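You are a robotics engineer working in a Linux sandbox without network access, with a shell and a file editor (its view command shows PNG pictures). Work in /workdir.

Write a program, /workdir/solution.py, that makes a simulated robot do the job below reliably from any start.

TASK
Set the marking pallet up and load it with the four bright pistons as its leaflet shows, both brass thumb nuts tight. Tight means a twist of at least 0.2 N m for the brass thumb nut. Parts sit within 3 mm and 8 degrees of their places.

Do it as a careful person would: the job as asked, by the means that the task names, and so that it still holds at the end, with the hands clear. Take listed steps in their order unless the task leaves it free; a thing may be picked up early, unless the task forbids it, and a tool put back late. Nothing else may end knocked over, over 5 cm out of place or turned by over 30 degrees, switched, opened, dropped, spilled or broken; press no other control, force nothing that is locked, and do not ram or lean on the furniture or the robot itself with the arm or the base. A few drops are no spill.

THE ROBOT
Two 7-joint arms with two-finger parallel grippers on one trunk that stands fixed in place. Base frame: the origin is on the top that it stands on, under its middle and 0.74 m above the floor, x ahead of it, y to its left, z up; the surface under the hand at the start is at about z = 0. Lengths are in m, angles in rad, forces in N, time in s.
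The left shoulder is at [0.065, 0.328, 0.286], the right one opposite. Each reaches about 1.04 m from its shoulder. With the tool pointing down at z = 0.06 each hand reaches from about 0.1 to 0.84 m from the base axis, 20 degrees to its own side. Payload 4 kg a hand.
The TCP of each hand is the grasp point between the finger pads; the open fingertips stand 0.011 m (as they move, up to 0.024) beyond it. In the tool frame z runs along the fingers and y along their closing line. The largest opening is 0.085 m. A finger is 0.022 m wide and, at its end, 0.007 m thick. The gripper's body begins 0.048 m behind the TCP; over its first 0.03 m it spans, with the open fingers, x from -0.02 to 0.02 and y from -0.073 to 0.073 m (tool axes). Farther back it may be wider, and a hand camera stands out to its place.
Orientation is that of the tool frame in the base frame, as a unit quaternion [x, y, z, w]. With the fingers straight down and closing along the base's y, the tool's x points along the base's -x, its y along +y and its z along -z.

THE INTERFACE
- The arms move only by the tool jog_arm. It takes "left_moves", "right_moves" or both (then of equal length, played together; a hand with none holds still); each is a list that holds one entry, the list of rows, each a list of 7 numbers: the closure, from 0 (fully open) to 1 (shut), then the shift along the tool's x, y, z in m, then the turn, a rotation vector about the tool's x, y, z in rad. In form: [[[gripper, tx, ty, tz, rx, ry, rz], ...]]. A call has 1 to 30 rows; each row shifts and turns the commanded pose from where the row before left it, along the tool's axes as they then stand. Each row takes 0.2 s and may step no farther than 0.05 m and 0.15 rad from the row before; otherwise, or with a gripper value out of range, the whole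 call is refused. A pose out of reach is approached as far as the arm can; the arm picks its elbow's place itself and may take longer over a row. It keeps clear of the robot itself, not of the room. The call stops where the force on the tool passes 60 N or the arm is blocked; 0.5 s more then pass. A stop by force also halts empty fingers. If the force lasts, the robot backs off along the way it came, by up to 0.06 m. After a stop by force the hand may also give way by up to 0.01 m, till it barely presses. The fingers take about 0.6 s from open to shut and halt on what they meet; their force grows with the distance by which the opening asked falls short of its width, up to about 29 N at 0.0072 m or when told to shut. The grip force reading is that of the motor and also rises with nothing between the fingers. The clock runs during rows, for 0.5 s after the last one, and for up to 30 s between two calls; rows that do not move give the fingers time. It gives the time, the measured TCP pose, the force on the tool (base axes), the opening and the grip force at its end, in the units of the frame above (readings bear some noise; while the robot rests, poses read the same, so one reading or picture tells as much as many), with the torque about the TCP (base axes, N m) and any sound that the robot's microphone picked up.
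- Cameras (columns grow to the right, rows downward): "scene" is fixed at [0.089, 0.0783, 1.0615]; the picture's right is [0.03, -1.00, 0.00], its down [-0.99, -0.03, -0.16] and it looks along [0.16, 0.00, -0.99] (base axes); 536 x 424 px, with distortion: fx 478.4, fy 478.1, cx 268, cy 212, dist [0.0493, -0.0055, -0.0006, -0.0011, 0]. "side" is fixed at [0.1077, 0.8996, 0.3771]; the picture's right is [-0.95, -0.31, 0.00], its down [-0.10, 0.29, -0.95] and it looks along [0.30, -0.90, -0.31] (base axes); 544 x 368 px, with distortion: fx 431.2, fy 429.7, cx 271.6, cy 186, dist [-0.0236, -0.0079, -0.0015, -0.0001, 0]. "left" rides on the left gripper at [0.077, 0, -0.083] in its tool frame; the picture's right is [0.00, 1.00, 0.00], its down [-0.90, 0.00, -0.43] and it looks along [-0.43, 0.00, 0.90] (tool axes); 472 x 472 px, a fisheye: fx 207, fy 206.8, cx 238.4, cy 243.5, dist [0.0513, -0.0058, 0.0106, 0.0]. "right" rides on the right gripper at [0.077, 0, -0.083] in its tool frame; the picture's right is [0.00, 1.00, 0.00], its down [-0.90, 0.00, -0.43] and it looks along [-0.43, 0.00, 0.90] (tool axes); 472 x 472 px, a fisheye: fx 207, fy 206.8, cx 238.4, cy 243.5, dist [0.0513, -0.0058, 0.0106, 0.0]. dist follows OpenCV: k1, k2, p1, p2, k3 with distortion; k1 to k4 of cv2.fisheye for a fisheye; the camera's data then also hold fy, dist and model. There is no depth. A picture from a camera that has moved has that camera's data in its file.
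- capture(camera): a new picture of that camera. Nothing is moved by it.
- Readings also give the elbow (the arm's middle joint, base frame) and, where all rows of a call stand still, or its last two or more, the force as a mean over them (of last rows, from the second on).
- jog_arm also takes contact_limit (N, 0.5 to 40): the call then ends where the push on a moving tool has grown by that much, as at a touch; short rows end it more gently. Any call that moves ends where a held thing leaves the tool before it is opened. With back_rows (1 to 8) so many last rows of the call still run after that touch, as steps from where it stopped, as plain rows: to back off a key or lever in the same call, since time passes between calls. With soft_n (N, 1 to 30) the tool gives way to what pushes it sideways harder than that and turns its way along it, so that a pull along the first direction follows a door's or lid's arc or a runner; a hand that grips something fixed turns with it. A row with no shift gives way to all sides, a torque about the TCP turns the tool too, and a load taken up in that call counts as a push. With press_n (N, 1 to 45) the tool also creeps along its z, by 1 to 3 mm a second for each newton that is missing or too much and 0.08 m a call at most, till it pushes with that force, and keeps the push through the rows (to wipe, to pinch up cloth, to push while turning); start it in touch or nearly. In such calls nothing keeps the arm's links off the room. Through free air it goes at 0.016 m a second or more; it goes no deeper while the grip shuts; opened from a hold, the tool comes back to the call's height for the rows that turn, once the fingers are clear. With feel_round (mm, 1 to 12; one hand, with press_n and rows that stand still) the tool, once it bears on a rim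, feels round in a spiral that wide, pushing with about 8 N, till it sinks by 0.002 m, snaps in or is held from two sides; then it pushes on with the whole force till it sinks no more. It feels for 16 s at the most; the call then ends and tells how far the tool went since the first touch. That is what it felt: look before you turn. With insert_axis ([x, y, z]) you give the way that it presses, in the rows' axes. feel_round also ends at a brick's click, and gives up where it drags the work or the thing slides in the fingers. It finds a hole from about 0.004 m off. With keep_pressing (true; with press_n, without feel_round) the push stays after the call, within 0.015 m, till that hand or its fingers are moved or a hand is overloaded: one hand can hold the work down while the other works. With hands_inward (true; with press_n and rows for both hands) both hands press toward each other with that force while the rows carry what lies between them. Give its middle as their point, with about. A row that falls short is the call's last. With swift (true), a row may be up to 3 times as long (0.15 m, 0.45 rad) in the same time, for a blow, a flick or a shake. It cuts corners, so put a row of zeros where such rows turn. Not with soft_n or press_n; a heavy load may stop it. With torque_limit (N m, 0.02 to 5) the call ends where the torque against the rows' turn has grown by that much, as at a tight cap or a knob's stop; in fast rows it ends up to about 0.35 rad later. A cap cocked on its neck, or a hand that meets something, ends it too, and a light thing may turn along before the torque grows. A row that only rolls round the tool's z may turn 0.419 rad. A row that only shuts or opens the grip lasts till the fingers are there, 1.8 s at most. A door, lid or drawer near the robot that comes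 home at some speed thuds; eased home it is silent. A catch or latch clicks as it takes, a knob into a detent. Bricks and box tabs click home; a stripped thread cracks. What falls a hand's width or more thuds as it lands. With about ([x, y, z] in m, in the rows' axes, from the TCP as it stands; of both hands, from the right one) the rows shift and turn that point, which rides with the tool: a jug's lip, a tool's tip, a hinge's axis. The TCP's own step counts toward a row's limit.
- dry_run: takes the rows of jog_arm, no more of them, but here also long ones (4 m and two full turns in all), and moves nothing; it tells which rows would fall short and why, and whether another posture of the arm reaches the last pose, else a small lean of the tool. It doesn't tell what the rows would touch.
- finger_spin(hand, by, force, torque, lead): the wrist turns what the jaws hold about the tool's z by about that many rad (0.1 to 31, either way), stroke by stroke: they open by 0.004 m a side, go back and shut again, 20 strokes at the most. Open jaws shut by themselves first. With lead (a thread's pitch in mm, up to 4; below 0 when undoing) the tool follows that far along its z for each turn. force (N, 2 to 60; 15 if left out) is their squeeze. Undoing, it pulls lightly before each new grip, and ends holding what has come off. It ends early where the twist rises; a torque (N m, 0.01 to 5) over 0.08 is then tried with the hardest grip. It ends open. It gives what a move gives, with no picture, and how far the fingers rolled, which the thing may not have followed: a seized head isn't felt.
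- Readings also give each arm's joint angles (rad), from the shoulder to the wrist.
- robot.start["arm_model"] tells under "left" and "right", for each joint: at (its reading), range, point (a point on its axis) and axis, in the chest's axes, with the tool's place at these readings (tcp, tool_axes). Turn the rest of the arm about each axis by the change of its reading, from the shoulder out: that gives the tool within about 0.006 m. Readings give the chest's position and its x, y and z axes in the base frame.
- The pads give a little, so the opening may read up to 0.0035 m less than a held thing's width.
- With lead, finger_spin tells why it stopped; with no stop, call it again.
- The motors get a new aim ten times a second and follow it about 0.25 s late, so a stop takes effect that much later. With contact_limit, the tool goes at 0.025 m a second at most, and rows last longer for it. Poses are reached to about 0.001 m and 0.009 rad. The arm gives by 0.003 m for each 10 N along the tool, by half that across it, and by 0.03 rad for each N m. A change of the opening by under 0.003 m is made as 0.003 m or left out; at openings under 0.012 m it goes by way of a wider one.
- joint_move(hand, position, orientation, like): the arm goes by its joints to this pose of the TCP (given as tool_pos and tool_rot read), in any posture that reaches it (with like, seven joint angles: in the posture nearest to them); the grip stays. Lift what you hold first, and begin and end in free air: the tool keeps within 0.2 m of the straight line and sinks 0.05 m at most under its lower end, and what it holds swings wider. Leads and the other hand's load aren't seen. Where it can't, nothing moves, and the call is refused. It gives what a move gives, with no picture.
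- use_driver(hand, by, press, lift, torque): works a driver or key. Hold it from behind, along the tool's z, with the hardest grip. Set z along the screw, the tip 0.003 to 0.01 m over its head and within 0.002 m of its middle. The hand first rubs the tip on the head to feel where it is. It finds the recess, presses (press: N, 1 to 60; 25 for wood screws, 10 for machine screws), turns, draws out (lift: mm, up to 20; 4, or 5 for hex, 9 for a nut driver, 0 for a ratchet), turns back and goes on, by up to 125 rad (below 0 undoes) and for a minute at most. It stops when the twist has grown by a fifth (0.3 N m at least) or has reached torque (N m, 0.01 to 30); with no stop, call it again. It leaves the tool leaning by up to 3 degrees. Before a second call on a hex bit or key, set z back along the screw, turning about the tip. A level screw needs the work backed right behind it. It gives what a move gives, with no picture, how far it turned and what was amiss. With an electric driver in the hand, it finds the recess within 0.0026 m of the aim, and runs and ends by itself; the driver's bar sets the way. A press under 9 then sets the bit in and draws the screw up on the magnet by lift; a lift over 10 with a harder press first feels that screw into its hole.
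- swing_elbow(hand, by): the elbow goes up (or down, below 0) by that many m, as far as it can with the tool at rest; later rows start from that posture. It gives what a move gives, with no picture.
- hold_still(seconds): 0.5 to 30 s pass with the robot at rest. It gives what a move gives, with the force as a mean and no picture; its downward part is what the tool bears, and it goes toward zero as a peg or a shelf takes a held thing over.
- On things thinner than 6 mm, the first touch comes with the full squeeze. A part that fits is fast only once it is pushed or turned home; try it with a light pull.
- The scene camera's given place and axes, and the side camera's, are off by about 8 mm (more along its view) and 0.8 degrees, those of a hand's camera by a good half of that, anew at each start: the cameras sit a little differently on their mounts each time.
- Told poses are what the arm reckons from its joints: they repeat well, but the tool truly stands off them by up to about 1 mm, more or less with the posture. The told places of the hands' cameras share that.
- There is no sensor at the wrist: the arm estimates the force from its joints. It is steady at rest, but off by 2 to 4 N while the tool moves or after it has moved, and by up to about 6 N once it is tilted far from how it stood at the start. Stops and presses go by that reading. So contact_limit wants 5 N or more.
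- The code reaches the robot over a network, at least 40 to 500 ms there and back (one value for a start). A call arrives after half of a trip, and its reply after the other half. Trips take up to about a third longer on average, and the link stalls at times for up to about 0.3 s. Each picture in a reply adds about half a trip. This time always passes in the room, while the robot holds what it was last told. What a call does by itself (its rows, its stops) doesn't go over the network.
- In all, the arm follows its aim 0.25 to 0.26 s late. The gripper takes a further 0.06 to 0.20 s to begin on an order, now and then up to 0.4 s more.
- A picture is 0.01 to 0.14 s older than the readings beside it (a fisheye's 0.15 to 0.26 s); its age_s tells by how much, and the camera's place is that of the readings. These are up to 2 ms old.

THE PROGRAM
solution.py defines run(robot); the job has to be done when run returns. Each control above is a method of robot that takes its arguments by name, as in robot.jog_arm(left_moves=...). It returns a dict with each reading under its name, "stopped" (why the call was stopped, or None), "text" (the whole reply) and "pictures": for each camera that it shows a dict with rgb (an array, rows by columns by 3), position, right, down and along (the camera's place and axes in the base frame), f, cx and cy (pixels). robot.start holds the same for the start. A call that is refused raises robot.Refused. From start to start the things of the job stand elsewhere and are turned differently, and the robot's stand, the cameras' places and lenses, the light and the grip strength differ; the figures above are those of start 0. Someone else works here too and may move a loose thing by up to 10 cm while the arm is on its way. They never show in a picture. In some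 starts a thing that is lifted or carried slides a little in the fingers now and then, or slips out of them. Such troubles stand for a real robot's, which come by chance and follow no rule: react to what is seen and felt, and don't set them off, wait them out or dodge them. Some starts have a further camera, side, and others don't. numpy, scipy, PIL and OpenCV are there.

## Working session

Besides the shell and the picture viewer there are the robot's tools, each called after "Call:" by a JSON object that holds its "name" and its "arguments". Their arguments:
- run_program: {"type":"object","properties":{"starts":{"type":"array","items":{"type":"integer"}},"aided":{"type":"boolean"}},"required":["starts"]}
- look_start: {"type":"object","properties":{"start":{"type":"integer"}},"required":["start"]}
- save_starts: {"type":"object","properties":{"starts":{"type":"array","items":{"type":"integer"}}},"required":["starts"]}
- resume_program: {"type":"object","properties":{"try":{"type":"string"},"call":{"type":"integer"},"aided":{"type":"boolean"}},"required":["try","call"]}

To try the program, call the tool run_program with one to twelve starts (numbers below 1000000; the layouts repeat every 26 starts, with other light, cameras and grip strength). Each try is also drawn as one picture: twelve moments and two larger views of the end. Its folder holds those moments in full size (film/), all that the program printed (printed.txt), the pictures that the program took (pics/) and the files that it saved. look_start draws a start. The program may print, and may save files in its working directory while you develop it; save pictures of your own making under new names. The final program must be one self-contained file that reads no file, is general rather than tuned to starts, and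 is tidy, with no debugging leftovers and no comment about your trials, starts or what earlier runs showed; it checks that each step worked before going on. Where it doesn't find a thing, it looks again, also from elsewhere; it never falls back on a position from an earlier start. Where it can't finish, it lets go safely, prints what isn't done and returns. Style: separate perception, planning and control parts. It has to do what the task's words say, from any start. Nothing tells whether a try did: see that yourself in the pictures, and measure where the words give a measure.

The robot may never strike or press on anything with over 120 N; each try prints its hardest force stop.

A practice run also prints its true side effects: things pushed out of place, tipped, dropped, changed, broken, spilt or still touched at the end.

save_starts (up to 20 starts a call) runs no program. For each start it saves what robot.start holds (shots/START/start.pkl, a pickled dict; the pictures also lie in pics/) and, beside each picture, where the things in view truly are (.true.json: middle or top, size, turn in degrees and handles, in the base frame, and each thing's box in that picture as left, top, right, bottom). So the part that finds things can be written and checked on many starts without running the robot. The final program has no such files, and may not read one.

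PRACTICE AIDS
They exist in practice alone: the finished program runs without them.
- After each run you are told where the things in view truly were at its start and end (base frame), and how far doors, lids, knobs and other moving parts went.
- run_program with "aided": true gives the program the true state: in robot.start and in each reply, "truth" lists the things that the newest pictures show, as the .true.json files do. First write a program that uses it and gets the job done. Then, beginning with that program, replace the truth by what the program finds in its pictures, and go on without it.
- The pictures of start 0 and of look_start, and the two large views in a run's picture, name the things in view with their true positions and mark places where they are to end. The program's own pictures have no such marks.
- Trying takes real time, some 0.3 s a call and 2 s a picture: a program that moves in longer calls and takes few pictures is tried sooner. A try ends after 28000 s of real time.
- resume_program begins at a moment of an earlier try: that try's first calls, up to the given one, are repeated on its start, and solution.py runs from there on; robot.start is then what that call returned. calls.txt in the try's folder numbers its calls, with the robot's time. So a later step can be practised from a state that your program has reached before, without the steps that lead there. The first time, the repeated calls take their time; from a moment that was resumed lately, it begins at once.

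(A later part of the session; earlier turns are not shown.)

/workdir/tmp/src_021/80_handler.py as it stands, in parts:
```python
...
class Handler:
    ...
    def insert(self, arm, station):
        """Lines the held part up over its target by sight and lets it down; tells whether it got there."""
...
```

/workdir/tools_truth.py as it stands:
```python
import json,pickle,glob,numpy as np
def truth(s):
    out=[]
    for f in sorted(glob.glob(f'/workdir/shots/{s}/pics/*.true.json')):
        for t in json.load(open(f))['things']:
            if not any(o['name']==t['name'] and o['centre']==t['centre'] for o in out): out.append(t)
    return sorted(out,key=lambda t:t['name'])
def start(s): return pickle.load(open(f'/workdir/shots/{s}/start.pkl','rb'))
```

View /workdir/start0/pics/000_scene.png

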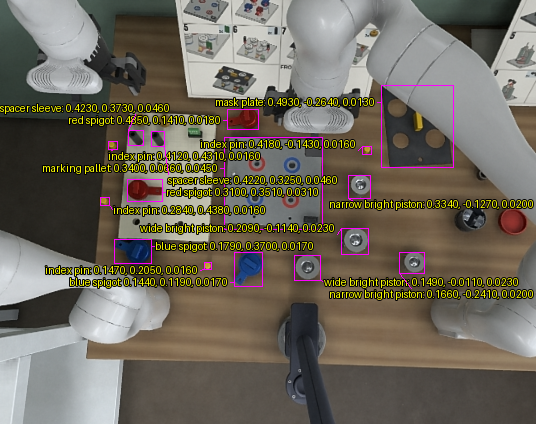

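```bash
cd /workdir && grep -h "feel_round" runs/02[01]*/printed.txt | cut -c1-330; echo; grep -h "finge" runs/020_start10/printed.txt runs/021_start25/printed.txt | cut -c1-330; echo; grep -h "seated thumb" runs/0*/printed.txt | cut -c1-200; python3 - <<'E'
import sys; sys.path.insert(0,'/workdir')
from tools_truth import truth
for s in (4,19,25,14,0):
    print(s,[(t['centre'],t['tilt'],t['size']) for t in truth(s) if t['name']=='index pin'])
print({t['name'] for s in range(26) for t in truth(s)})
E
```

```text
  #116 l jog_a {'press_n': 10, 'feel_round': 3.0} [337.5 317.7  62.3] e[ 0.5  1.5 -9.4] F[-7.7 -7.4  9.7] op 12.4 t 264 went: [0.0007, 0.0012, 0.0002]
  #189 l jog_a {'press_n': 10, 'feel_round': 3.0} [299.9 399.9  52.1] e[ -2.1   0.9 -15.9] F[-0.8  0.9  1.8] op 13.6 t 393 went: [-0.0036, 0.0006, -0.0159] | stopped in row 2: it sank and bears again, or is held from two sides; the commanded pose is now the measured one
  #353 l jog_a {'press_n': 10, 'feel_round': 3.0} [384.2 441.9  74.7] e[  0.7  -0.3 -55.7] F[-0.7  1.7  2.5] op 18.0 t 685 went: [0.0007, -0.0002, -0.0557] | stopped in row 2: it sank and bears again, or is held from two sides; the commanded pose is now the measured one
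  #97 l jog_a {'press_n': 10, 'feel_round': 3.0} [400.  299.5  64.6] e[ -0.4  -1.  -10.1] F[-0.1  2.5 -0.5] op 12.5 t 248 went: [-0.0014, 0.0003, -0.0102] | stopped in row 2: it sank and bears again, or is held from two sides; the commanded pose is now the measured one
  #121 l jog_a {'press_n': 10, 'feel_round': 3.0} [318.7 248.3  61.1] e[-0.2  0.2 -5.2] F[ 1.4 -2.1  0.5] op 12.5 t 304 went: [-0.0002, -0.0002, -0.005] | stopped in row 2: it sank and bears again, or is held from two sides; the commanded pose is now the measured one
  #143 l jog_a {'press_n': 10, 'feel_round': 3.0} [443.7 307.6  61.6] e[-0.5  2.4 -6.1] F[-1.8  1.4 -0.8] op 13.6 t 348 went: [-0.0015, 0.0023, -0.0059] | stopped in row 2: it sank and bears again, or is held from two sides; the commanded pose is now the measured one
  #147 l jog_a {'press_n': 10, 'feel_round': 3.0} [444.3 304.6  51.9] e[ 0.8 -3.4 -9.8] F[-1.2  1.4  0.2] op 13.6 t 358 went: [0.0005, -0.0029, -0.0098] | stopped in row 2: it sank and bears again, or is held from two sides; the commanded pose is now the measured one
  #315 l jog_a {'press_n': 10, 'feel_round': 3.0} [254.5 491.9  64.6] e[  1.1   1.5 -12.4] F[-1.3 -0.3  2.1] op 6.1 t 760 went: [0.0009, 0.0005, -0.0119] | stopped in row 2: it sank and bears again, or is held from two sides; the commanded pose is now the measured one
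  #338 l jog_a {'press_n': 10, 'feel_round': 3.0} [351.1 656.4  74.5] e[ -1.5  -1.5 -71.5] F[-0.3 -0.1  1.1] op 18.0 t 820 went: [-0.0003, -0.001, -0.0003] | stopped in row 2: it sank and bears again, or is held from two sides; the commanded pose is now the measured one
  #109 r jog_a {'press_n': 10, 'feel_round': 3.0} [304.9  18.7  62.1] e[ -0.6  -0.3 -10.4] F[ 1.4 -0.5 -0.2] op 12.4 t 364 the right tool went since the first touch: [0.0003, -0.0011, -0.0101] | stopped in row 2 (right hand): it sank and bears again, or is held from two sides; the commanded pose is now the measured one
  #199 l jog_a {'press_n': 10, 'feel_round': 3.0} [251.6  89.6  47.8] e[ -2.4  -1.6 -16.5] F[-1.2 -4.1 -1. ] op 13.7 t 590 went: [-0.003, -0.0022, -0.0163] | stopped in row 2: it sank and bears again, or is held from two sides; the commanded pose is now the measured one
  #250 l jog_a {'press_n': 10, 'feel_round': 3.0} [385.   18.3  81.8] e[ 2.8 -1.6 -6.6] F[ 0.3 -3.9 -1.7] op 51.2 t 729 went: [0.0026, -0.0007, -0.0057] | stopped in row 2: it sank and bears again, or is held from two sides; the commanded pose is now the measured one
  #252 l jog_a {'press_n': 10, 'feel_round': 3.0} [380.9  20.4  76. ] e[-4.1  2.1 -5.5] F[ 1.9 -3.8  0.6] op 51.2 t 740 went: [-0.0042, 0.0019, -0.0027] | stopped in row 2: it sank and bears again, or is held from two sides; the commanded pose is now the measured one
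  #170 l jog_a {'press_n': 10, 'feel_round': 3.0} [380.4 230.1  52.6] e[ -1.    2.  -15.7] F[ 0.1 -0.6  2.8] op 13.6 t 360 went: [-0.0011, 0.0027, -0.0158] | stopped in row 2: it sank and bears again, or is held from two sides; the commanded pose is now the measured one
  #195 l jog_a {'press_n': 10, 'feel_round': 3.0} [317.9 418.4  53.8] e[-2.5  2.2 -7.4] F[-0.3  0.8  5.3] op 13.6 t 412 went: [-0.0025, 0.0022, -0.0071] | stopped in row 2: it sank and bears again, or is held from two sides; the commanded pose is now the measured one
  #199 l jog_a {'press_n': 10, 'feel_round': 3.0} [316.2 418.4  51.2] e[-1.8  0.5 -2.8] F[-0.9 -5.7  8.7] op 13.6 t 432 went: [-0.002, 0.0, -0.0024]
  #201 l jog_a {'press_n': 10, 'feel_round': 3.0} [315.  417.3  49.4] e[-1.2 -1.1 -2. ] F[ 3.9 -1.1 10. ] op 13.6 t 451 went: [-0.001, -0.0012, -0.0019]
  #214 l jog_a {'press_n': 10, 'feel_round': 3.0} [320.7 421.1  48.9] e[-0.4  5.  -6.9] F[1.2 0.2 2.6] op 13.6 t 481 went: [-0.0012, 0.0048, -0.0068] | stopped in row 2: it sank and bears again, or is held from two sides; the commanded pose is now the measured one
  #216 l jog_a {'press_n': 10, 'feel_round': 3.0} [323.4 419.4  39.3] e[ 2.7 -1.7 -9.6] F[ 0.8 -1.1  2.3] op 13.6 t 489 went: [0.0023, -0.0018, -0.0096] | stopped in row 2: it sank and bears again, or is held from two sides; the commanded pose is now the measured one
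  #260 l jog_a {'press_n': 10, 'feel_round': 3.0} [390.6 354.8  76.2] e[ 0.3 -0.9 -0.6] F[-3.3  3.5  6.5] op 51.4 t 624 went: [-0.0003, -0.0011, -0.0003]
  #262 l jog_a {'press_n': 10, 'feel_round': 3.0} [392.1 355.5  76.2] e[1.5 0.7 0.1] F[ 2.4 -1.1  7.3] op 51.4 t 643 went: [0.0012, 0.0006, 0.0]
  #314 l jog_a {'press_n': 10, 'feel_round': 3.0} [308.1 361.2  87. ] e[ 0.4 -2.1 -0.1] F[ 0.8  2.3 10.6] op 44.1 t 814 went: [0.0002, -0.0026, -0.0001]
  #316 l jog_a {'press_n': 10, 'feel_round': 3.0} [307.7 361.4  86.4] e[-0.4  0.2  0.2] F[-1.1  3.9  6.7] op 44.1 t 833 went: [0.0009, 0.001, 0.0003]
  #327 l jog_a {'press_n': 10, 'feel_round': 3.0} [304.5 363.3  85.5] e[-3.4 -1.  -0.5] F[ 2.2 -3.7  7.5] op 44.1 t 864 went: [-0.003, -0.0005, -0.0003]
  #329 l jog_a {'press_n': 10, 'feel_round': 3.0} [307.  365.4  85.5] e[ 2.5  2.1 -0.6] F[-2.8  3.4  9.9] op 44.1 t 882 went: [0.0027, 0.0009, -0.0004]
  #340 l jog_a {'press_n': 10, 'feel_round': 3.0} [307.5 361.1  85.4] e[-0.3 -3.7 -0.1] F[3.3 1.6 6.6] op 43.7 t 913 went: [-0.0003, -0.0029, -0.0002]
  #342 l jog_a {'press_n': 10, 'feel_round': 3.0} [305.  362.2  84.6] e[-2.5  1.1 -0.1] F[-4.  -1.6  7. ] op 43.7 t 932 went: [-0.0022, 0.0013, 0.0]
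  #399 l jog_a {'press_n': 10, 'feel_round': 3.0} [300.1 357.5  86.7] e[-7.3 -0.5 -0.6] F[-0.6 -0.3  7.7] op 44.1 t 1064 went: [-0.0072, -0.0012, -0.0006]
  #401 l jog_a {'press_n': 10, 'feel_round': 3.0} [301.6 355.6  86.6] e[ 1.5 -1.9 -0.2] F[-3.  -1.8  7.9] op 44.1 t 1083 went: [0.0015, -0.0019, -0.0004]
  #412 l jog_a {'press_n': 10, 'feel_round': 3.0} [307.1 356.3  86.3] e[-0.6 -2.6 -0.4] F[1.3 0.8 9.8] op 43.7 t 1114 went: [0.0002, -0.0025, -0.0002]
  #414 l jog_a {'press_n': 10, 'feel_round': 3.0} [313.6 357.   86.2] e[6.5 0.7 0. ] F[-3.   0.5  4.3] op 43.7 t 1123 went: [0.0074, 0.0015, 0.0001]
  #425 l jog_a {'press_n': 10, 'feel_round': 3.0} [306.5 356.4  86. ] e[-1.1 -3.3 -0.1] F[ 1.4 -0.8  9.8] op 43.7 t 1156 went: [-0.001, -0.0029, -0.0001]
  #427 l jog_a {'press_n': 10, 'feel_round': 3.0} [305.1 352.8  86. ] e[-1.4 -3.6 -0.1] F[2.2 1.7 6.7] op 43.7 t 1175 went: [-0.0007, -0.0032, -0.0001]
  #463 l jog_a {'press_n': 10, 'feel_round': 3.0} [306.1 349.1  86.9] e[-0.7 -8.  -1.2] F[ 2.  -0.4  6.9] op 43.7 t 1265 went: [-0.0008, -0.0086, -0.0012]
  #465 l jog_a {'press_n': 10, 'feel_round': 3.0} [304.4 346.5  86. ] e[-1.7 -2.6 -0.9] F[2.5 0.9 6.5] op 43.7 t 1283 went: [-0.0009, -0.0025, -0.0008]
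  #476 l jog_a {'press_n': 10, 'feel_round': 3.0} [304.1 360.7  86.2] e[-2.9 -0.3 -0.3] F[ 1.9 -1.9  7.3] op 43.7 t 1315 went: [-0.0029, -0.0006, -0.0001]
  #478 l jog_a {'press_n': 10, 'feel_round': 3.0} [300.3 361.1  86.1] e[-3.8  0.4  0. ] F[ 0.9 -3.9  7.1] op 43.7 t 1333 went: [-0.0034, -0.0003, -0.0001]
  #490 l jog_a {'press_n': 10, 'feel_round': 3.0} [304.1 359.   86. ] e[-3.2 -1.8 -0.4] F[ 1.6 -5.7 10.2] op 43.7 t 1369 went: [-0.003, -0.001, -0.0002]
  #492 l jog_a {'press_n': 10, 'feel_round': 3.0} [301.1 361.6  86. ] e[-3.   2.6 -0.3] F[ 1.6 -3.8  6. ] op 43.7 t 1387 went: [-0.0028, 0.0005, -0.0001]
  #537 l jog_a {'press_n': 10, 'feel_round': 3.0} [308.3 352.2  89.3] e[ 0.2 -1.  -0.2] F[1.7 2.  8. ] op 43.7 t 1516 went: [0.0, -0.0003, -0.0001]
  #539 l jog_a {'press_n': 10, 'feel_round': 3.0} [307.6 348.8  89.2] e[-0.7 -3.4  0. ] F[ 0.4 -0.5  7.3] op 43.7 t 1534 went: [-0.0001, -0.0027, 0.0001]
  #550 l jog_a {'press_n': 10, 'feel_round': 3.0} [304.3 355.2  89.4] e[-3.5  0.9 -0.1] F[ 1.1 -2.6  8.2] op 43.7 t 1565 went: [-0.0033, 0.0008, -0.0002]
  #552 l jog_a {'press_n': 10, 'feel_round': 3.0} [300.8 353.9  88.6] e[-3.5 -1.3 -0.9] F[ 1.9 -1.9  7. ] op 43.7 t 1583 went: [-0.0028, -0.0017, -0.0004]
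  #563 l jog_a {'press_n': 10, 'feel_round': 3.0} [303.7 354.9  89.1] e[-4.   0.7 -0.3] F[ 0.6 -3.2 13.8] op 43.7 t 1614 went: [-0.0034, 0.0007, -0.0002]
  #565 l jog_a {'press_n': 10, 'feel_round': 3.0} [304.5 355.2  89.1] e[ 0.8  0.3 -0.1] F[-4.3 -1.5  8.4] op 43.7 t 1632 went: [0.0014, 0.0004, -0.0001]
  #601 l jog_a {'press_n': 10, 'feel_round': 3.0} [305.2 359.1  88.8] e[-2.6  0.4 -0.1] F[ 0.  -1.9  5.8] op 44.1 t 1736 went: [-0.0029, 0.0003, 0.0]
  #603 l jog_a {'press_n': 10, 'feel_round': 3.0} [300.9 351.3  87.1] e[-4.3 -7.8 -1.7] F[0.8 0.6 9.5] op 43.7 t 1755 went: [-0.0035, -0.0082, -0.0019]
  #614 l jog_a {'press_n': 10, 'feel_round': 3.0} [304.  353.7  81. ] e[-3.7 -5.2 -8.3] F[1.1 0.3 1.4] op 43.7 t 1782 went: [-0.0041, -0.005, -0.0082] | stopped in row 2: it sank and bears again, or is held from two sides; the commanded pose is now the measured one
  #616 l jog_a {'press_n': 10, 'feel_round': 3.0} [301.7 353.5  76.9] e[-2.3 -0.2 -4. ] F[ 0.4 -0.8  1.4] op 43.7 t 1799 went: [-0.0023, -0.0005, -0.0041] | stopped in row 2: it sank and bears again, or is held from two sides; the commanded pose is now the measured one
  #627 l jog_a {'press_n': 10, 'feel_round': 3.0} [310.6 360.7  77.5] e[ 3.   1.8 -6.5] F[-0.8 -0.6  1.6] op 43.7 t 1820 went: [0.0018, 0.0022, -0.0064] | stopped in row 2: it sank and bears again, or is held from two sides; the commanded pose is now the measured one
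  #629 l jog_a {'press_n': 10, 'feel_round': 3.0} [306.5 362.3  73.1] e[-4.1  1.6 -4. ] F[1.7 0.3 1.1] op 43.7 t 1831 went: [-0.0042, 0.0016, -0.0038] | stopped in row 2: it sank and bears again, or is held from two sides; the commanded pose is now the measured one
  #701 l jog_a {'press_n': 10, 'feel_round': 3.0} [432.3 309.4  74.3] e[ -2.6   0.6 -55.7] F[-0.9 -0.6  1.5] op 17.5 t 1977 went: [-0.0011, 0.0009, -0.0002] | stopped in row 2: it sank and bears again, or is held from two sides; the commanded pose is now the measured one
  #723 l jog_a {'press_n': 10, 'feel_round': 3.0} [262.1 317.4  74.8] e[ -1.3  -0.8 -71.2] F[-1.4  0.9  3.6] op 17.8 t 2023 went: [-0.0021, -0.0003, -0.0715] | stopped in row 2: it sank and bears again, or is held from two sides; the commanded pose is now the measured one
  #796 l jog_a {'press_n': 10, 'feel_round': 3.0} [312.5 420.   54.3] e[ 2.2  3.3 -5.9] F[-0.1 -2.   1.4] op 13.6 t 2244 went: [0.0021, 0.0019, -0.0063] | stopped in row 2: it sank and bears again, or is held from two sides; the commanded pose is now the measured one
  #798 l jog_a {'press_n': 10, 'feel_round': 3.0} [309.9 415.9  45.9] e[-2.6 -4.1 -8.4] F[-1.8 -1.1  2.3] op 13.6 t 2252 went: [-0.0027, -0.0044, -0.0081] | stopped in row 2: it sank and bears again, or is held from two sides; the commanded pose is now the measured one
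  #822 l jog_a {'press_n': 10, 'feel_round': 3.0} [346.3 313.3 100.6] e[  0.4  -2.5 -11.6] F[-0.7 -0.8 -1. ] op 11.9 t 2293 went: [0.0008, -0.0022, -0.0113] | stopped in row 2: it sank and bears again, or is held from two sides; the commanded pose is now the measured one
  #159 l jog_a {'press_n': 10, 'feel_round': 3.0} [440.7 224.5  51.4] e[ -0.1  -1.3 -15.6] F[ 0.7  1.5 -0.2] op 13.6 t 411 went: [-0.0007, -0.0014, -0.0001] | stopped in row 2: it sank and bears again, or is held from two sides; the commanded pose is now the measured one
  #200 l jog_a {'press_n': 10, 'feel_round': 3.0} [205.5 482.8  55.8] e[ -1.   -0.2 -10.1] F[2.3 0.8 1.4] op 13.7 t 425 went: [-0.0022, -0.0005, -0.0099] | stopped in row 2: it sank and bears again, or is held from two sides; the commanded pose is now the measured one
  #243 l jog_a {'press_n': 10, 'feel_round': 3.0} [297.4 595.7  73.1] e[  1.    1.7 -12.9] F[-2.6  0.2  7. ] op 51.6 t 521 went: [0.0016, 0.0011, -0.0002]
  #309 l jog_a {'press_n': 10, 'feel_round': 3.0} [332.6 472.6  67. ] e[  2.8   0.2 -12.4] F[ 0.4 -2.3  0.7] op 6.0 t 680 went: [0.0025, 0.0003, -0.0115] | stopped in row 2: it sank and bears again, or is held from two sides; the commanded pose is now the measured one
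  #311 l jog_a {'press_n': 10, 'feel_round': 3.0} [332.3 472.9  66.6] e[-0.3  0.3 -0.4] F[-3.2 -3.   8.7] op 6.0 t 699 went: [-0.0003, 0.0002, -0.0003]
  #322 l jog_a {'press_n': 10, 'feel_round': 3.0} [331.3 471.6  66.5] e[  1.2  -0.6 -11.6] F[-0.2 -1.5  0.6] op 6.0 t 718 went: [0.0011, -0.0013, -0.0116] | stopped in row 2: it sank and bears again, or is held from two sides; the commanded pose is now the measured one
  #324 l jog_a {'press_n': 10, 'feel_round': 3.0} [330.5 473.6  66.6] e[-0.8  2.   0.1] F[ 2.3 -4.   2.4] op 6.0 t 726 went: [-0.0013, 0.0019, 0.0] | stopped in row 2: it sank and bears again, or is held from two sides; the commanded pose is now the measured one
  #335 l jog_a {'press_n': 10, 'feel_round': 3.0} [330.5 473.1  66.5] e[  0.2   1.1 -11.9] F[ 3.  -2.8  8.2] op 6.0 t 820 went: [-0.0009, 0.0013, 0.0001]
  #337 l jog_a {'press_n': 10, 'feel_round': 3.0} [329.1 471.3  66.4] e[-1.4 -1.8 -0.2] F[ 2.8 -1.9  8.7] op 6.0 t 839 went: [-0.0012, -0.0019, -0.0001]
  #367 l jog_a {'press_n': 10, 'feel_round': 3.0} [330.  472.6  63.6] e[ -2.2   0.6 -11.9] F[ 1.9 -1.9  2.5] op 6.0 t 891 went: [-0.0024, 0.0001, -0.0121] | stopped in row 2: it sank and bears again, or is held from two sides; the commanded pose is now the measured one
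  #389 l jog_a {'press_n': 10, 'feel_round': 3.0} [337.5 558.5  74.3] e[ -0.1  -0.  -55.8] F[ 0.6 -1.1  0.6] op 17.3 t 934 went: [0.0002, 0.0006, -0.0558] | stopped in row 2: it sank and bears again, or is held from two sides; the commanded pose is now the measured one
  #411 l jog_a {'press_n': 10, 'feel_round': 3.0} [161.7 566.8  74.6] e[ -1.7  -1.9 -71.3] F[-0.4 -0.6  2. ] op 18.0 t 978 went: [-0.002, -0.0024, -0.0714] | stopped in row 2: it sank and bears again, or is held from two sides; the commanded pose is now the measured one
  #440 l jog_a {'press_n': 10, 'feel_round': 3.0} [247.7 561.3 105.2] e[-1.4 -0.3 -1.8] F[-0.5 -1.5 -4.7] op 12.0 t 1046 went: [-0.0017, -0.001, -0.0016] | stopped in row 2: it sank and bears again, or is held from two sides; the commanded pose is now the measured one

the thumb nut slipped out of the fingers
  #432 l finge {'by': 25, 'force': 15, 'torque': 0.32000000000000006, 'lead': 1.25} [383.3 443.  109.8] e F[-1.   0.9  1.5] op 39.2 t 861 fingers rolled: 15.708 | strokes: 6
  #433 l finge {'by': 25, 'force': 15, 'torque': 0.32000000000000006, 'lead': 1.25} [383.4 442.5 107. ] e F[ 0.   0.7 -0.2] op 39.2 t 933 fingers rolled: 15.708 | strokes: 6
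  #434 l finge {'by': 25, 'force': 15, 'torque': 0.32000000000000006, 'lead': 1.25} [383.2 442.5 106.8] e F[-0.4 -1.1  0.9] op 39.2 t 981 fingers rolled: 6.51 | strokes: 5 | stopped: the twist at the wrist rose to the torque asked for
  #458 l finge {'by': 25, 'force': 15, 'torque': 0.32000000000000006, 'lead': 1.25} [374.7 267.9 107.7] e F[0.1 0.7 0.5] op 39.2 t 1075 fingers rolled: 16.93 | strokes: 6
  #459 l finge {'by': 25, 'force': 15, 'torque': 0.32000000000000006, 'lead': 1.25} [374.5 266.8 105. ] e F[-1.7 -1.6 -0.4] op 39.2 t 1147 fingers rolled: 15.708 | strokes: 6
  #460 l finge {'by': 25, 'force': 15, 'torque': 0.32000000000000006, 'lead': 1.25} [374.2 267.3 104.7] e F[-0.5 -0.3  2. ] op 39.2 t 1186 fingers rolled: 5.411 | strokes: 4 | stopped: the twist at the wrist rose to the torque asked for
the index pin slipped out of the fingers
the fingers did not shut on the key
  #844 l finge {'by': 25, 'force': 15, 'torque': 0.32000000000000006, 'lead': 1.25} [433.2 307.9 108.5] e F[-1.4  1.6  1.5] op 39.2 t 2387 fingers rolled: 16.755 | strokes: 6
  #845 l finge {'by': 25, 'force': 15, 'torque': 0.32000000000000006, 'lead': 1.25} [433.2 308.  104.8] e F[-0.6 -0.2  1.5] op 39.2 t 2458 fingers rolled: 15.708 | strokes: 6
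  #846 l finge {'by': 25, 'force': 15, 'torque': 0.32000000000000006, 'lead': 1.25} [433.2 308.2 103.7] e F[-2.3 -0.1  1.2] op 39.2 t 2505 fingers rolled: 5.847 | strokes: 5 | stopped: the twist at the wrist rose to the torque asked for
  #870 l finge {'by': 25, 'force': 15, 'torque': 0.32000000000000006, 'lead': 1.25} [260.4 317.8 119.2] e F[ 1.9 -0.7  0.4] op 0.0 t 2606 fingers rolled: 13.456 | strokes: 5 | stopped: the grip shut on nothing
  #871 l finge {'by': 25, 'force': 15, 'torque': 0.32000000000000006, 'lead': 1.25} [260.4 317.8 119.2] e F[ 2.  -0.7  0.3] op 0.0 t 2609 fingers rolled: 0.0 | strokes: 0 | stopped: the jaws are shut, and hold nothing
  #872 l finge {'by': 25, 'force': 15, 'torque': 0.32000000000000006, 'lead': 1.25} [260.4 317.8 119.2] e F[ 1.9 -0.6  0.3] op 0.0 t 2611 fingers rolled: 0.0 | strokes: 0 | stopped: the jaws are shut, and hold nothing
  #873 l finge {'by': 25, 'force': 15, 'torque': 0.32000000000000006, 'lead': 1.25} [260.4 317.8 119.2] e F[ 1.9 -0.6  0.4] op 0.0 t 2613 fingers rolled: 0.0 | strokes: 0 | stopped: the jaws are shut, and hold nothing
  #874 l finge {'by': 25, 'force': 15, 'torque': 0.32000000000000006, 'lead': 1.25} [260.4 317.8 119.2] e F[ 2.  -0.6  0.3] op 0.0 t 2616 fingers rolled: 0.0 | strokes: 0 | stopped: the jaws are shut, and hold nothing
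  #875 l finge {'by': 25, 'force': 15, 'torque': 0.32000000000000006, 'lead': 1.25} [260.4 317.8 119.2] e F[ 1.9 -0.7  0.2] op 0.0 t 2618 fingers rolled: 0.0 | strokes: 0 | stopped: the jaws are shut, and hold nothing
  #876 l finge {'by': 25, 'force': 15, 'torque': 0.32000000000000006, 'lead': 1.25} [260.4 317.8 119.2] e F[ 1.9 -0.7  0.3] op 0.0 t 2620 fingers rolled: 0.0 | strokes: 0 | stopped: the jaws are shut, and hold nothing

     seated thumb nut (348.8 146.5 73.8) yaw 71.9 tilt 0.1 sc 0.79 gr 0.88 S vs release d [0.7 0.4 0.3] r [-0.1 -0.  -0. ] vs goal d [-0.8 -0.1  0.3] r [ 0.1 -0.   0. ]
     seated thumb nut (355.9 -30.4 73.9) yaw 20.2 tilt 0.1 sc 0.79 gr 0.88 S vs release d [-0.1 -0.5  0.4] r [ 0.1 -0.  -0. ] vs goal d [0.5 0.  0.4] r [ 0.   0.1 -0. ]
     seated thumb nut (384.0 442.7 73.6) yaw -1.3 tilt 0.1 sc 0.79 gr 0.93 S vs release d [ 0.4 -0.2  0.1] r [ 0.1  0.  -0. ] vs goal d [0.2 0.4 0.1] r [-0.   0.1 -0. ]
     seated thumb nut (374.6 266.8 73.9) yaw -137.8 tilt 0.1 sc 0.83 gr 0.93 S vs release d [0.4 0.  0.4] r [ 0.1  0.  -0. ] vs goal d [ 0.3 -0.3  0.4] r [ 0.1 -0.  -0. ]
     seated thumb nut (432.8 307.4 73.4) yaw 144.3 tilt 0.0 sc 0.77 gr 0.87 S vs release d [-0.1  1.2 -0.1] r [-0.  0. -0.] vs goal d [ 0.6  1.1 -0.1] r [-0.  0.  0.]
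     seated thumb nut (258.6 316.7 74.2) yaw -81.6 tilt 0.1 sc 0.78 gr 0.95 S vs release d [1.  0.9 0.7] r [ 0.  -0.1 -0. ] vs goal d [-1.1  0.8  0.7] r [0.1 0.1 0. ]
     seated thumb nut (337.5 556.1 73.7) yaw -43.5 tilt 0.0 sc 0.79 gr 0.88 S vs release d [ 0.8 -0.5  0.2] r [ 0.  0. -0.] vs goal d [ 0.3 -0.9  0.2] r [ 0. -0.  0.]
     seated thumb nut (161.1 564.9 73.3) yaw -137.1 tilt 0.0 sc 0.55 gr 0.93 S vs release d [ 2.1  1.  -0.2] r [ 0. -0. -0.] vs goal d [-0.7 -2.3 -0.2] r [-0.  0. -0.]
4 [([0.524, 0.468, 0.008], 70, [0.014, 0.014, 0.032]), ([0.349, 0.623, 0.016], 0, [0.014, 0.014, 0.032]), ([0.177, 0.52, 0.016], 0, [0.014, 0.014, 0.032]), ([0.29, 0.642, 0.016], 0, [0.014, 0.014, 0.032])]
19 [([0.198, 0.587, 0.007], 90, [0.014, 0.014, 0.032]), ([0.385, 0.72, 0.016], 0, [0.014, 0.014, 0.032]), ([0.181, 0.398, 0.016], 0, [0.014, 0.014, 0.032]), ([0.626, 0.609, 0.016], 0, [0.014, 0.014, 0.032])]
25 [([0.433, 0.776, 0.016], 0, [0.014, 0.014, 0.032]), ([0.539, 0.767, 0.016], 0, [0.014, 0.014, 0.032]), ([0.384, 0.496, 0.016], 0, [0.014, 0.014, 0.032]), ([0.306, 0.766, 0.007], 90, [0.014, 0.014, 0.032])]
14 [([0.492, 0.934, 0.016], 0, [0.014, 0.014, 0.032]), ([0.255, 0.859, 0.019], 0, [0.014, 0.014, 0.032]), ([0.176, 0.9, 0.016], 0, [0.014, 0.014, 0.032]), ([0.187, 0.683, 0.016], 0, [0.014, 0.014, 0.032])]
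0 [([0.147, 0.205, 0.016], 0, [0.014, 0.014, 0.032]), ([0.284, 0.438, 0.016], 0, [0.014, 0.014, 0.032]), ([0.412, 0.431, 0.016], 0, [0.014, 0.014, 0.032]), ([0.418, -0.143, 0.016], 0, [0.014, 0.014, 0.032])]
{'wide bright piston', 'red spigot', 'spacer sleeve', 'blue spigot', 'index pin', 'mask plate', 'marking pallet', 'narrow bright piston'}
```

```bash
cd /workdir && grep -n "PICK key" -A32 runs/020_start10/printed.txt | cut -c1-200
```

```text
540:== PICK key (460.7 541.8 20.0) yaw 91.7 tilt 0.0 sc 0.74 gr 0.83 S left cost 1.0 pitch 0 goal 0.4s
541-  #316 l joint  [461.2 541.9 135.9] e F[-1.8  0.8  0.1] op 53.2 t 628 
542-  #317 l jog_a  [461.3 541.9 135.8] e[ 0.6  0.1 -0.1] F[-2.   0.9  0. ] op 32.4 t 630 
543-  #318 capture
544-     focus key (461.0 540.7 20.0) yaw 89.1 tilt 0.0 sc 0.86 gr 0.99 S d [-1.1 -0.3  0. ] r [ 0.  -0.  -2.6]
545-  #319 l jog_a  [460.8 540.7 135.7] e[-0.2 -0.  -0.2] F[-1.2  0.   0.9] op 32.4 t 631 
546-  #320 l jog_a {'contact_limit': 9} [461.1 540.9  65.8] e[ 0.1  0.2 -0.1] F[-0.9  1.1  0.9] op 32.4 t 634 
547-  #321 capture
548-     focus key (460.9 542.0 20.0) yaw 89.0 tilt 0.0 sc 0.77 gr 0.69 S d [1.3 0.1 0. ] r [ 0.  -0.  -0.1]
549-  #322 l jog_a {'contact_limit': 9} [461.2 542.   65.8] e[ 0.3 -0.  -0.1] F[-0.5  1.1  0.3] op 32.4 t 636 
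550-  #323 l jog_a  [460.3 541.8  65.7] e[-0.6 -0.2 -0.2] F[-2.4  0.7  0.5] op 6.0 t 637 
551-  #324 l jog_a  [461.  542.  166.4] e[ 0.1 -0.   0.5] F[-1.4  0.7  1.2] op 6.0 t 639 
552-== PUT (291.1 273.3 18.0) yaw 87.2 tilt 0.0 cost 1.0
553-  #325 l joint  [291.1 273.2 165.6] e F[0.9 0.9 0.8] op 6.0 t 643 
554-  #326 l jog_a  [291.1 273.4 165.6] e[ 0.   0.1 -0.2] F[0.9 0.9 0.9] op 6.0 t 644 
555-  #327 capture
556-     held sup 0.91 n 61 shift [-0.1  0.4 -0.8] rot [0.1 0.5 0.8]
557-     pallet sup 0.95 n 290 d [0.5 0.2 0.1] r [-0.  0. -0.]
558-  #328 l jog_a  [291.2 273.5 165.5] e[ 0.5  0.1 -0.3] F[0.7 1.3 0. ] op 6.0 t 645 
559-  #329 l jog_a {'contact_limit': 12} [290.9 273.1  81.8] e[ 0.2 -0.3 -0.2] F[-1.4 -0.6  2.5] op 6.0 t 649 
560-  #330 capture
561-     held sup 0.77 n 61 shift [-0.   0.1 -0.1] rot [-0.4  0.1  0.2]
562-     pallet sup 0.95 n 199 d [0.2 0.4 0.3] r [ 0.1 -0.  -0.1]
563-  #331 l jog_a  [290.3 273.2  77.4] e[-0.5 -0.3  0.5] F[-1.4  0.7  0. ] op 6.0 t 650 
564-  #332 l jog_a {'contact_limit': 8.0} [291.2 272.7  63.7] e[ 0.4 -0.8  2.8] F[-1.7  0.7  2.2] op 6.0 t 652 stopped in row 6: TOUCH
565-  #333 l jog_a  [291.1 272.7  63.7] e[ 0.3 -0.8  0. ] F[-1.9  0.9  1.2] op 14.9 t 653 
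566-  #334 l jog_a  [291.3 273.2 113.8] e[ 0.5 -0.3  0.1] F[-1.6  0.5  0.4] op 14.9 t 655 
567-  #335 capture
568-     seated key (291.9 272.7 18.1) yaw 88.6 tilt 0.1 sc 0.82 gr 0.99 S vs release d [-0.3 -0.7  0.1] r [-0.1 -0.   1.4] vs goal d [0.3 0.7 0.1] r [0.1 0.  1.4]
569-     pallet sup 0.96 n 249 d [-0.   0.3  0.1] r [ 0. -0. -0.]
570-  #336 l jog_a  [290.9 272.5 165.5] e[ 0.1 -1.  -0.3] F[-1.1 -0.3  1.5] op 14.9 t 656 
571-== STATE 336 spacer sleeve
572-== PICK spacer sleeve (438.6 669.4 20.0) yaw 0.4 tilt 0.0 sc 0.99 gr 0.62 S left cost 0.3 pitch 0 goal 0.4s
```

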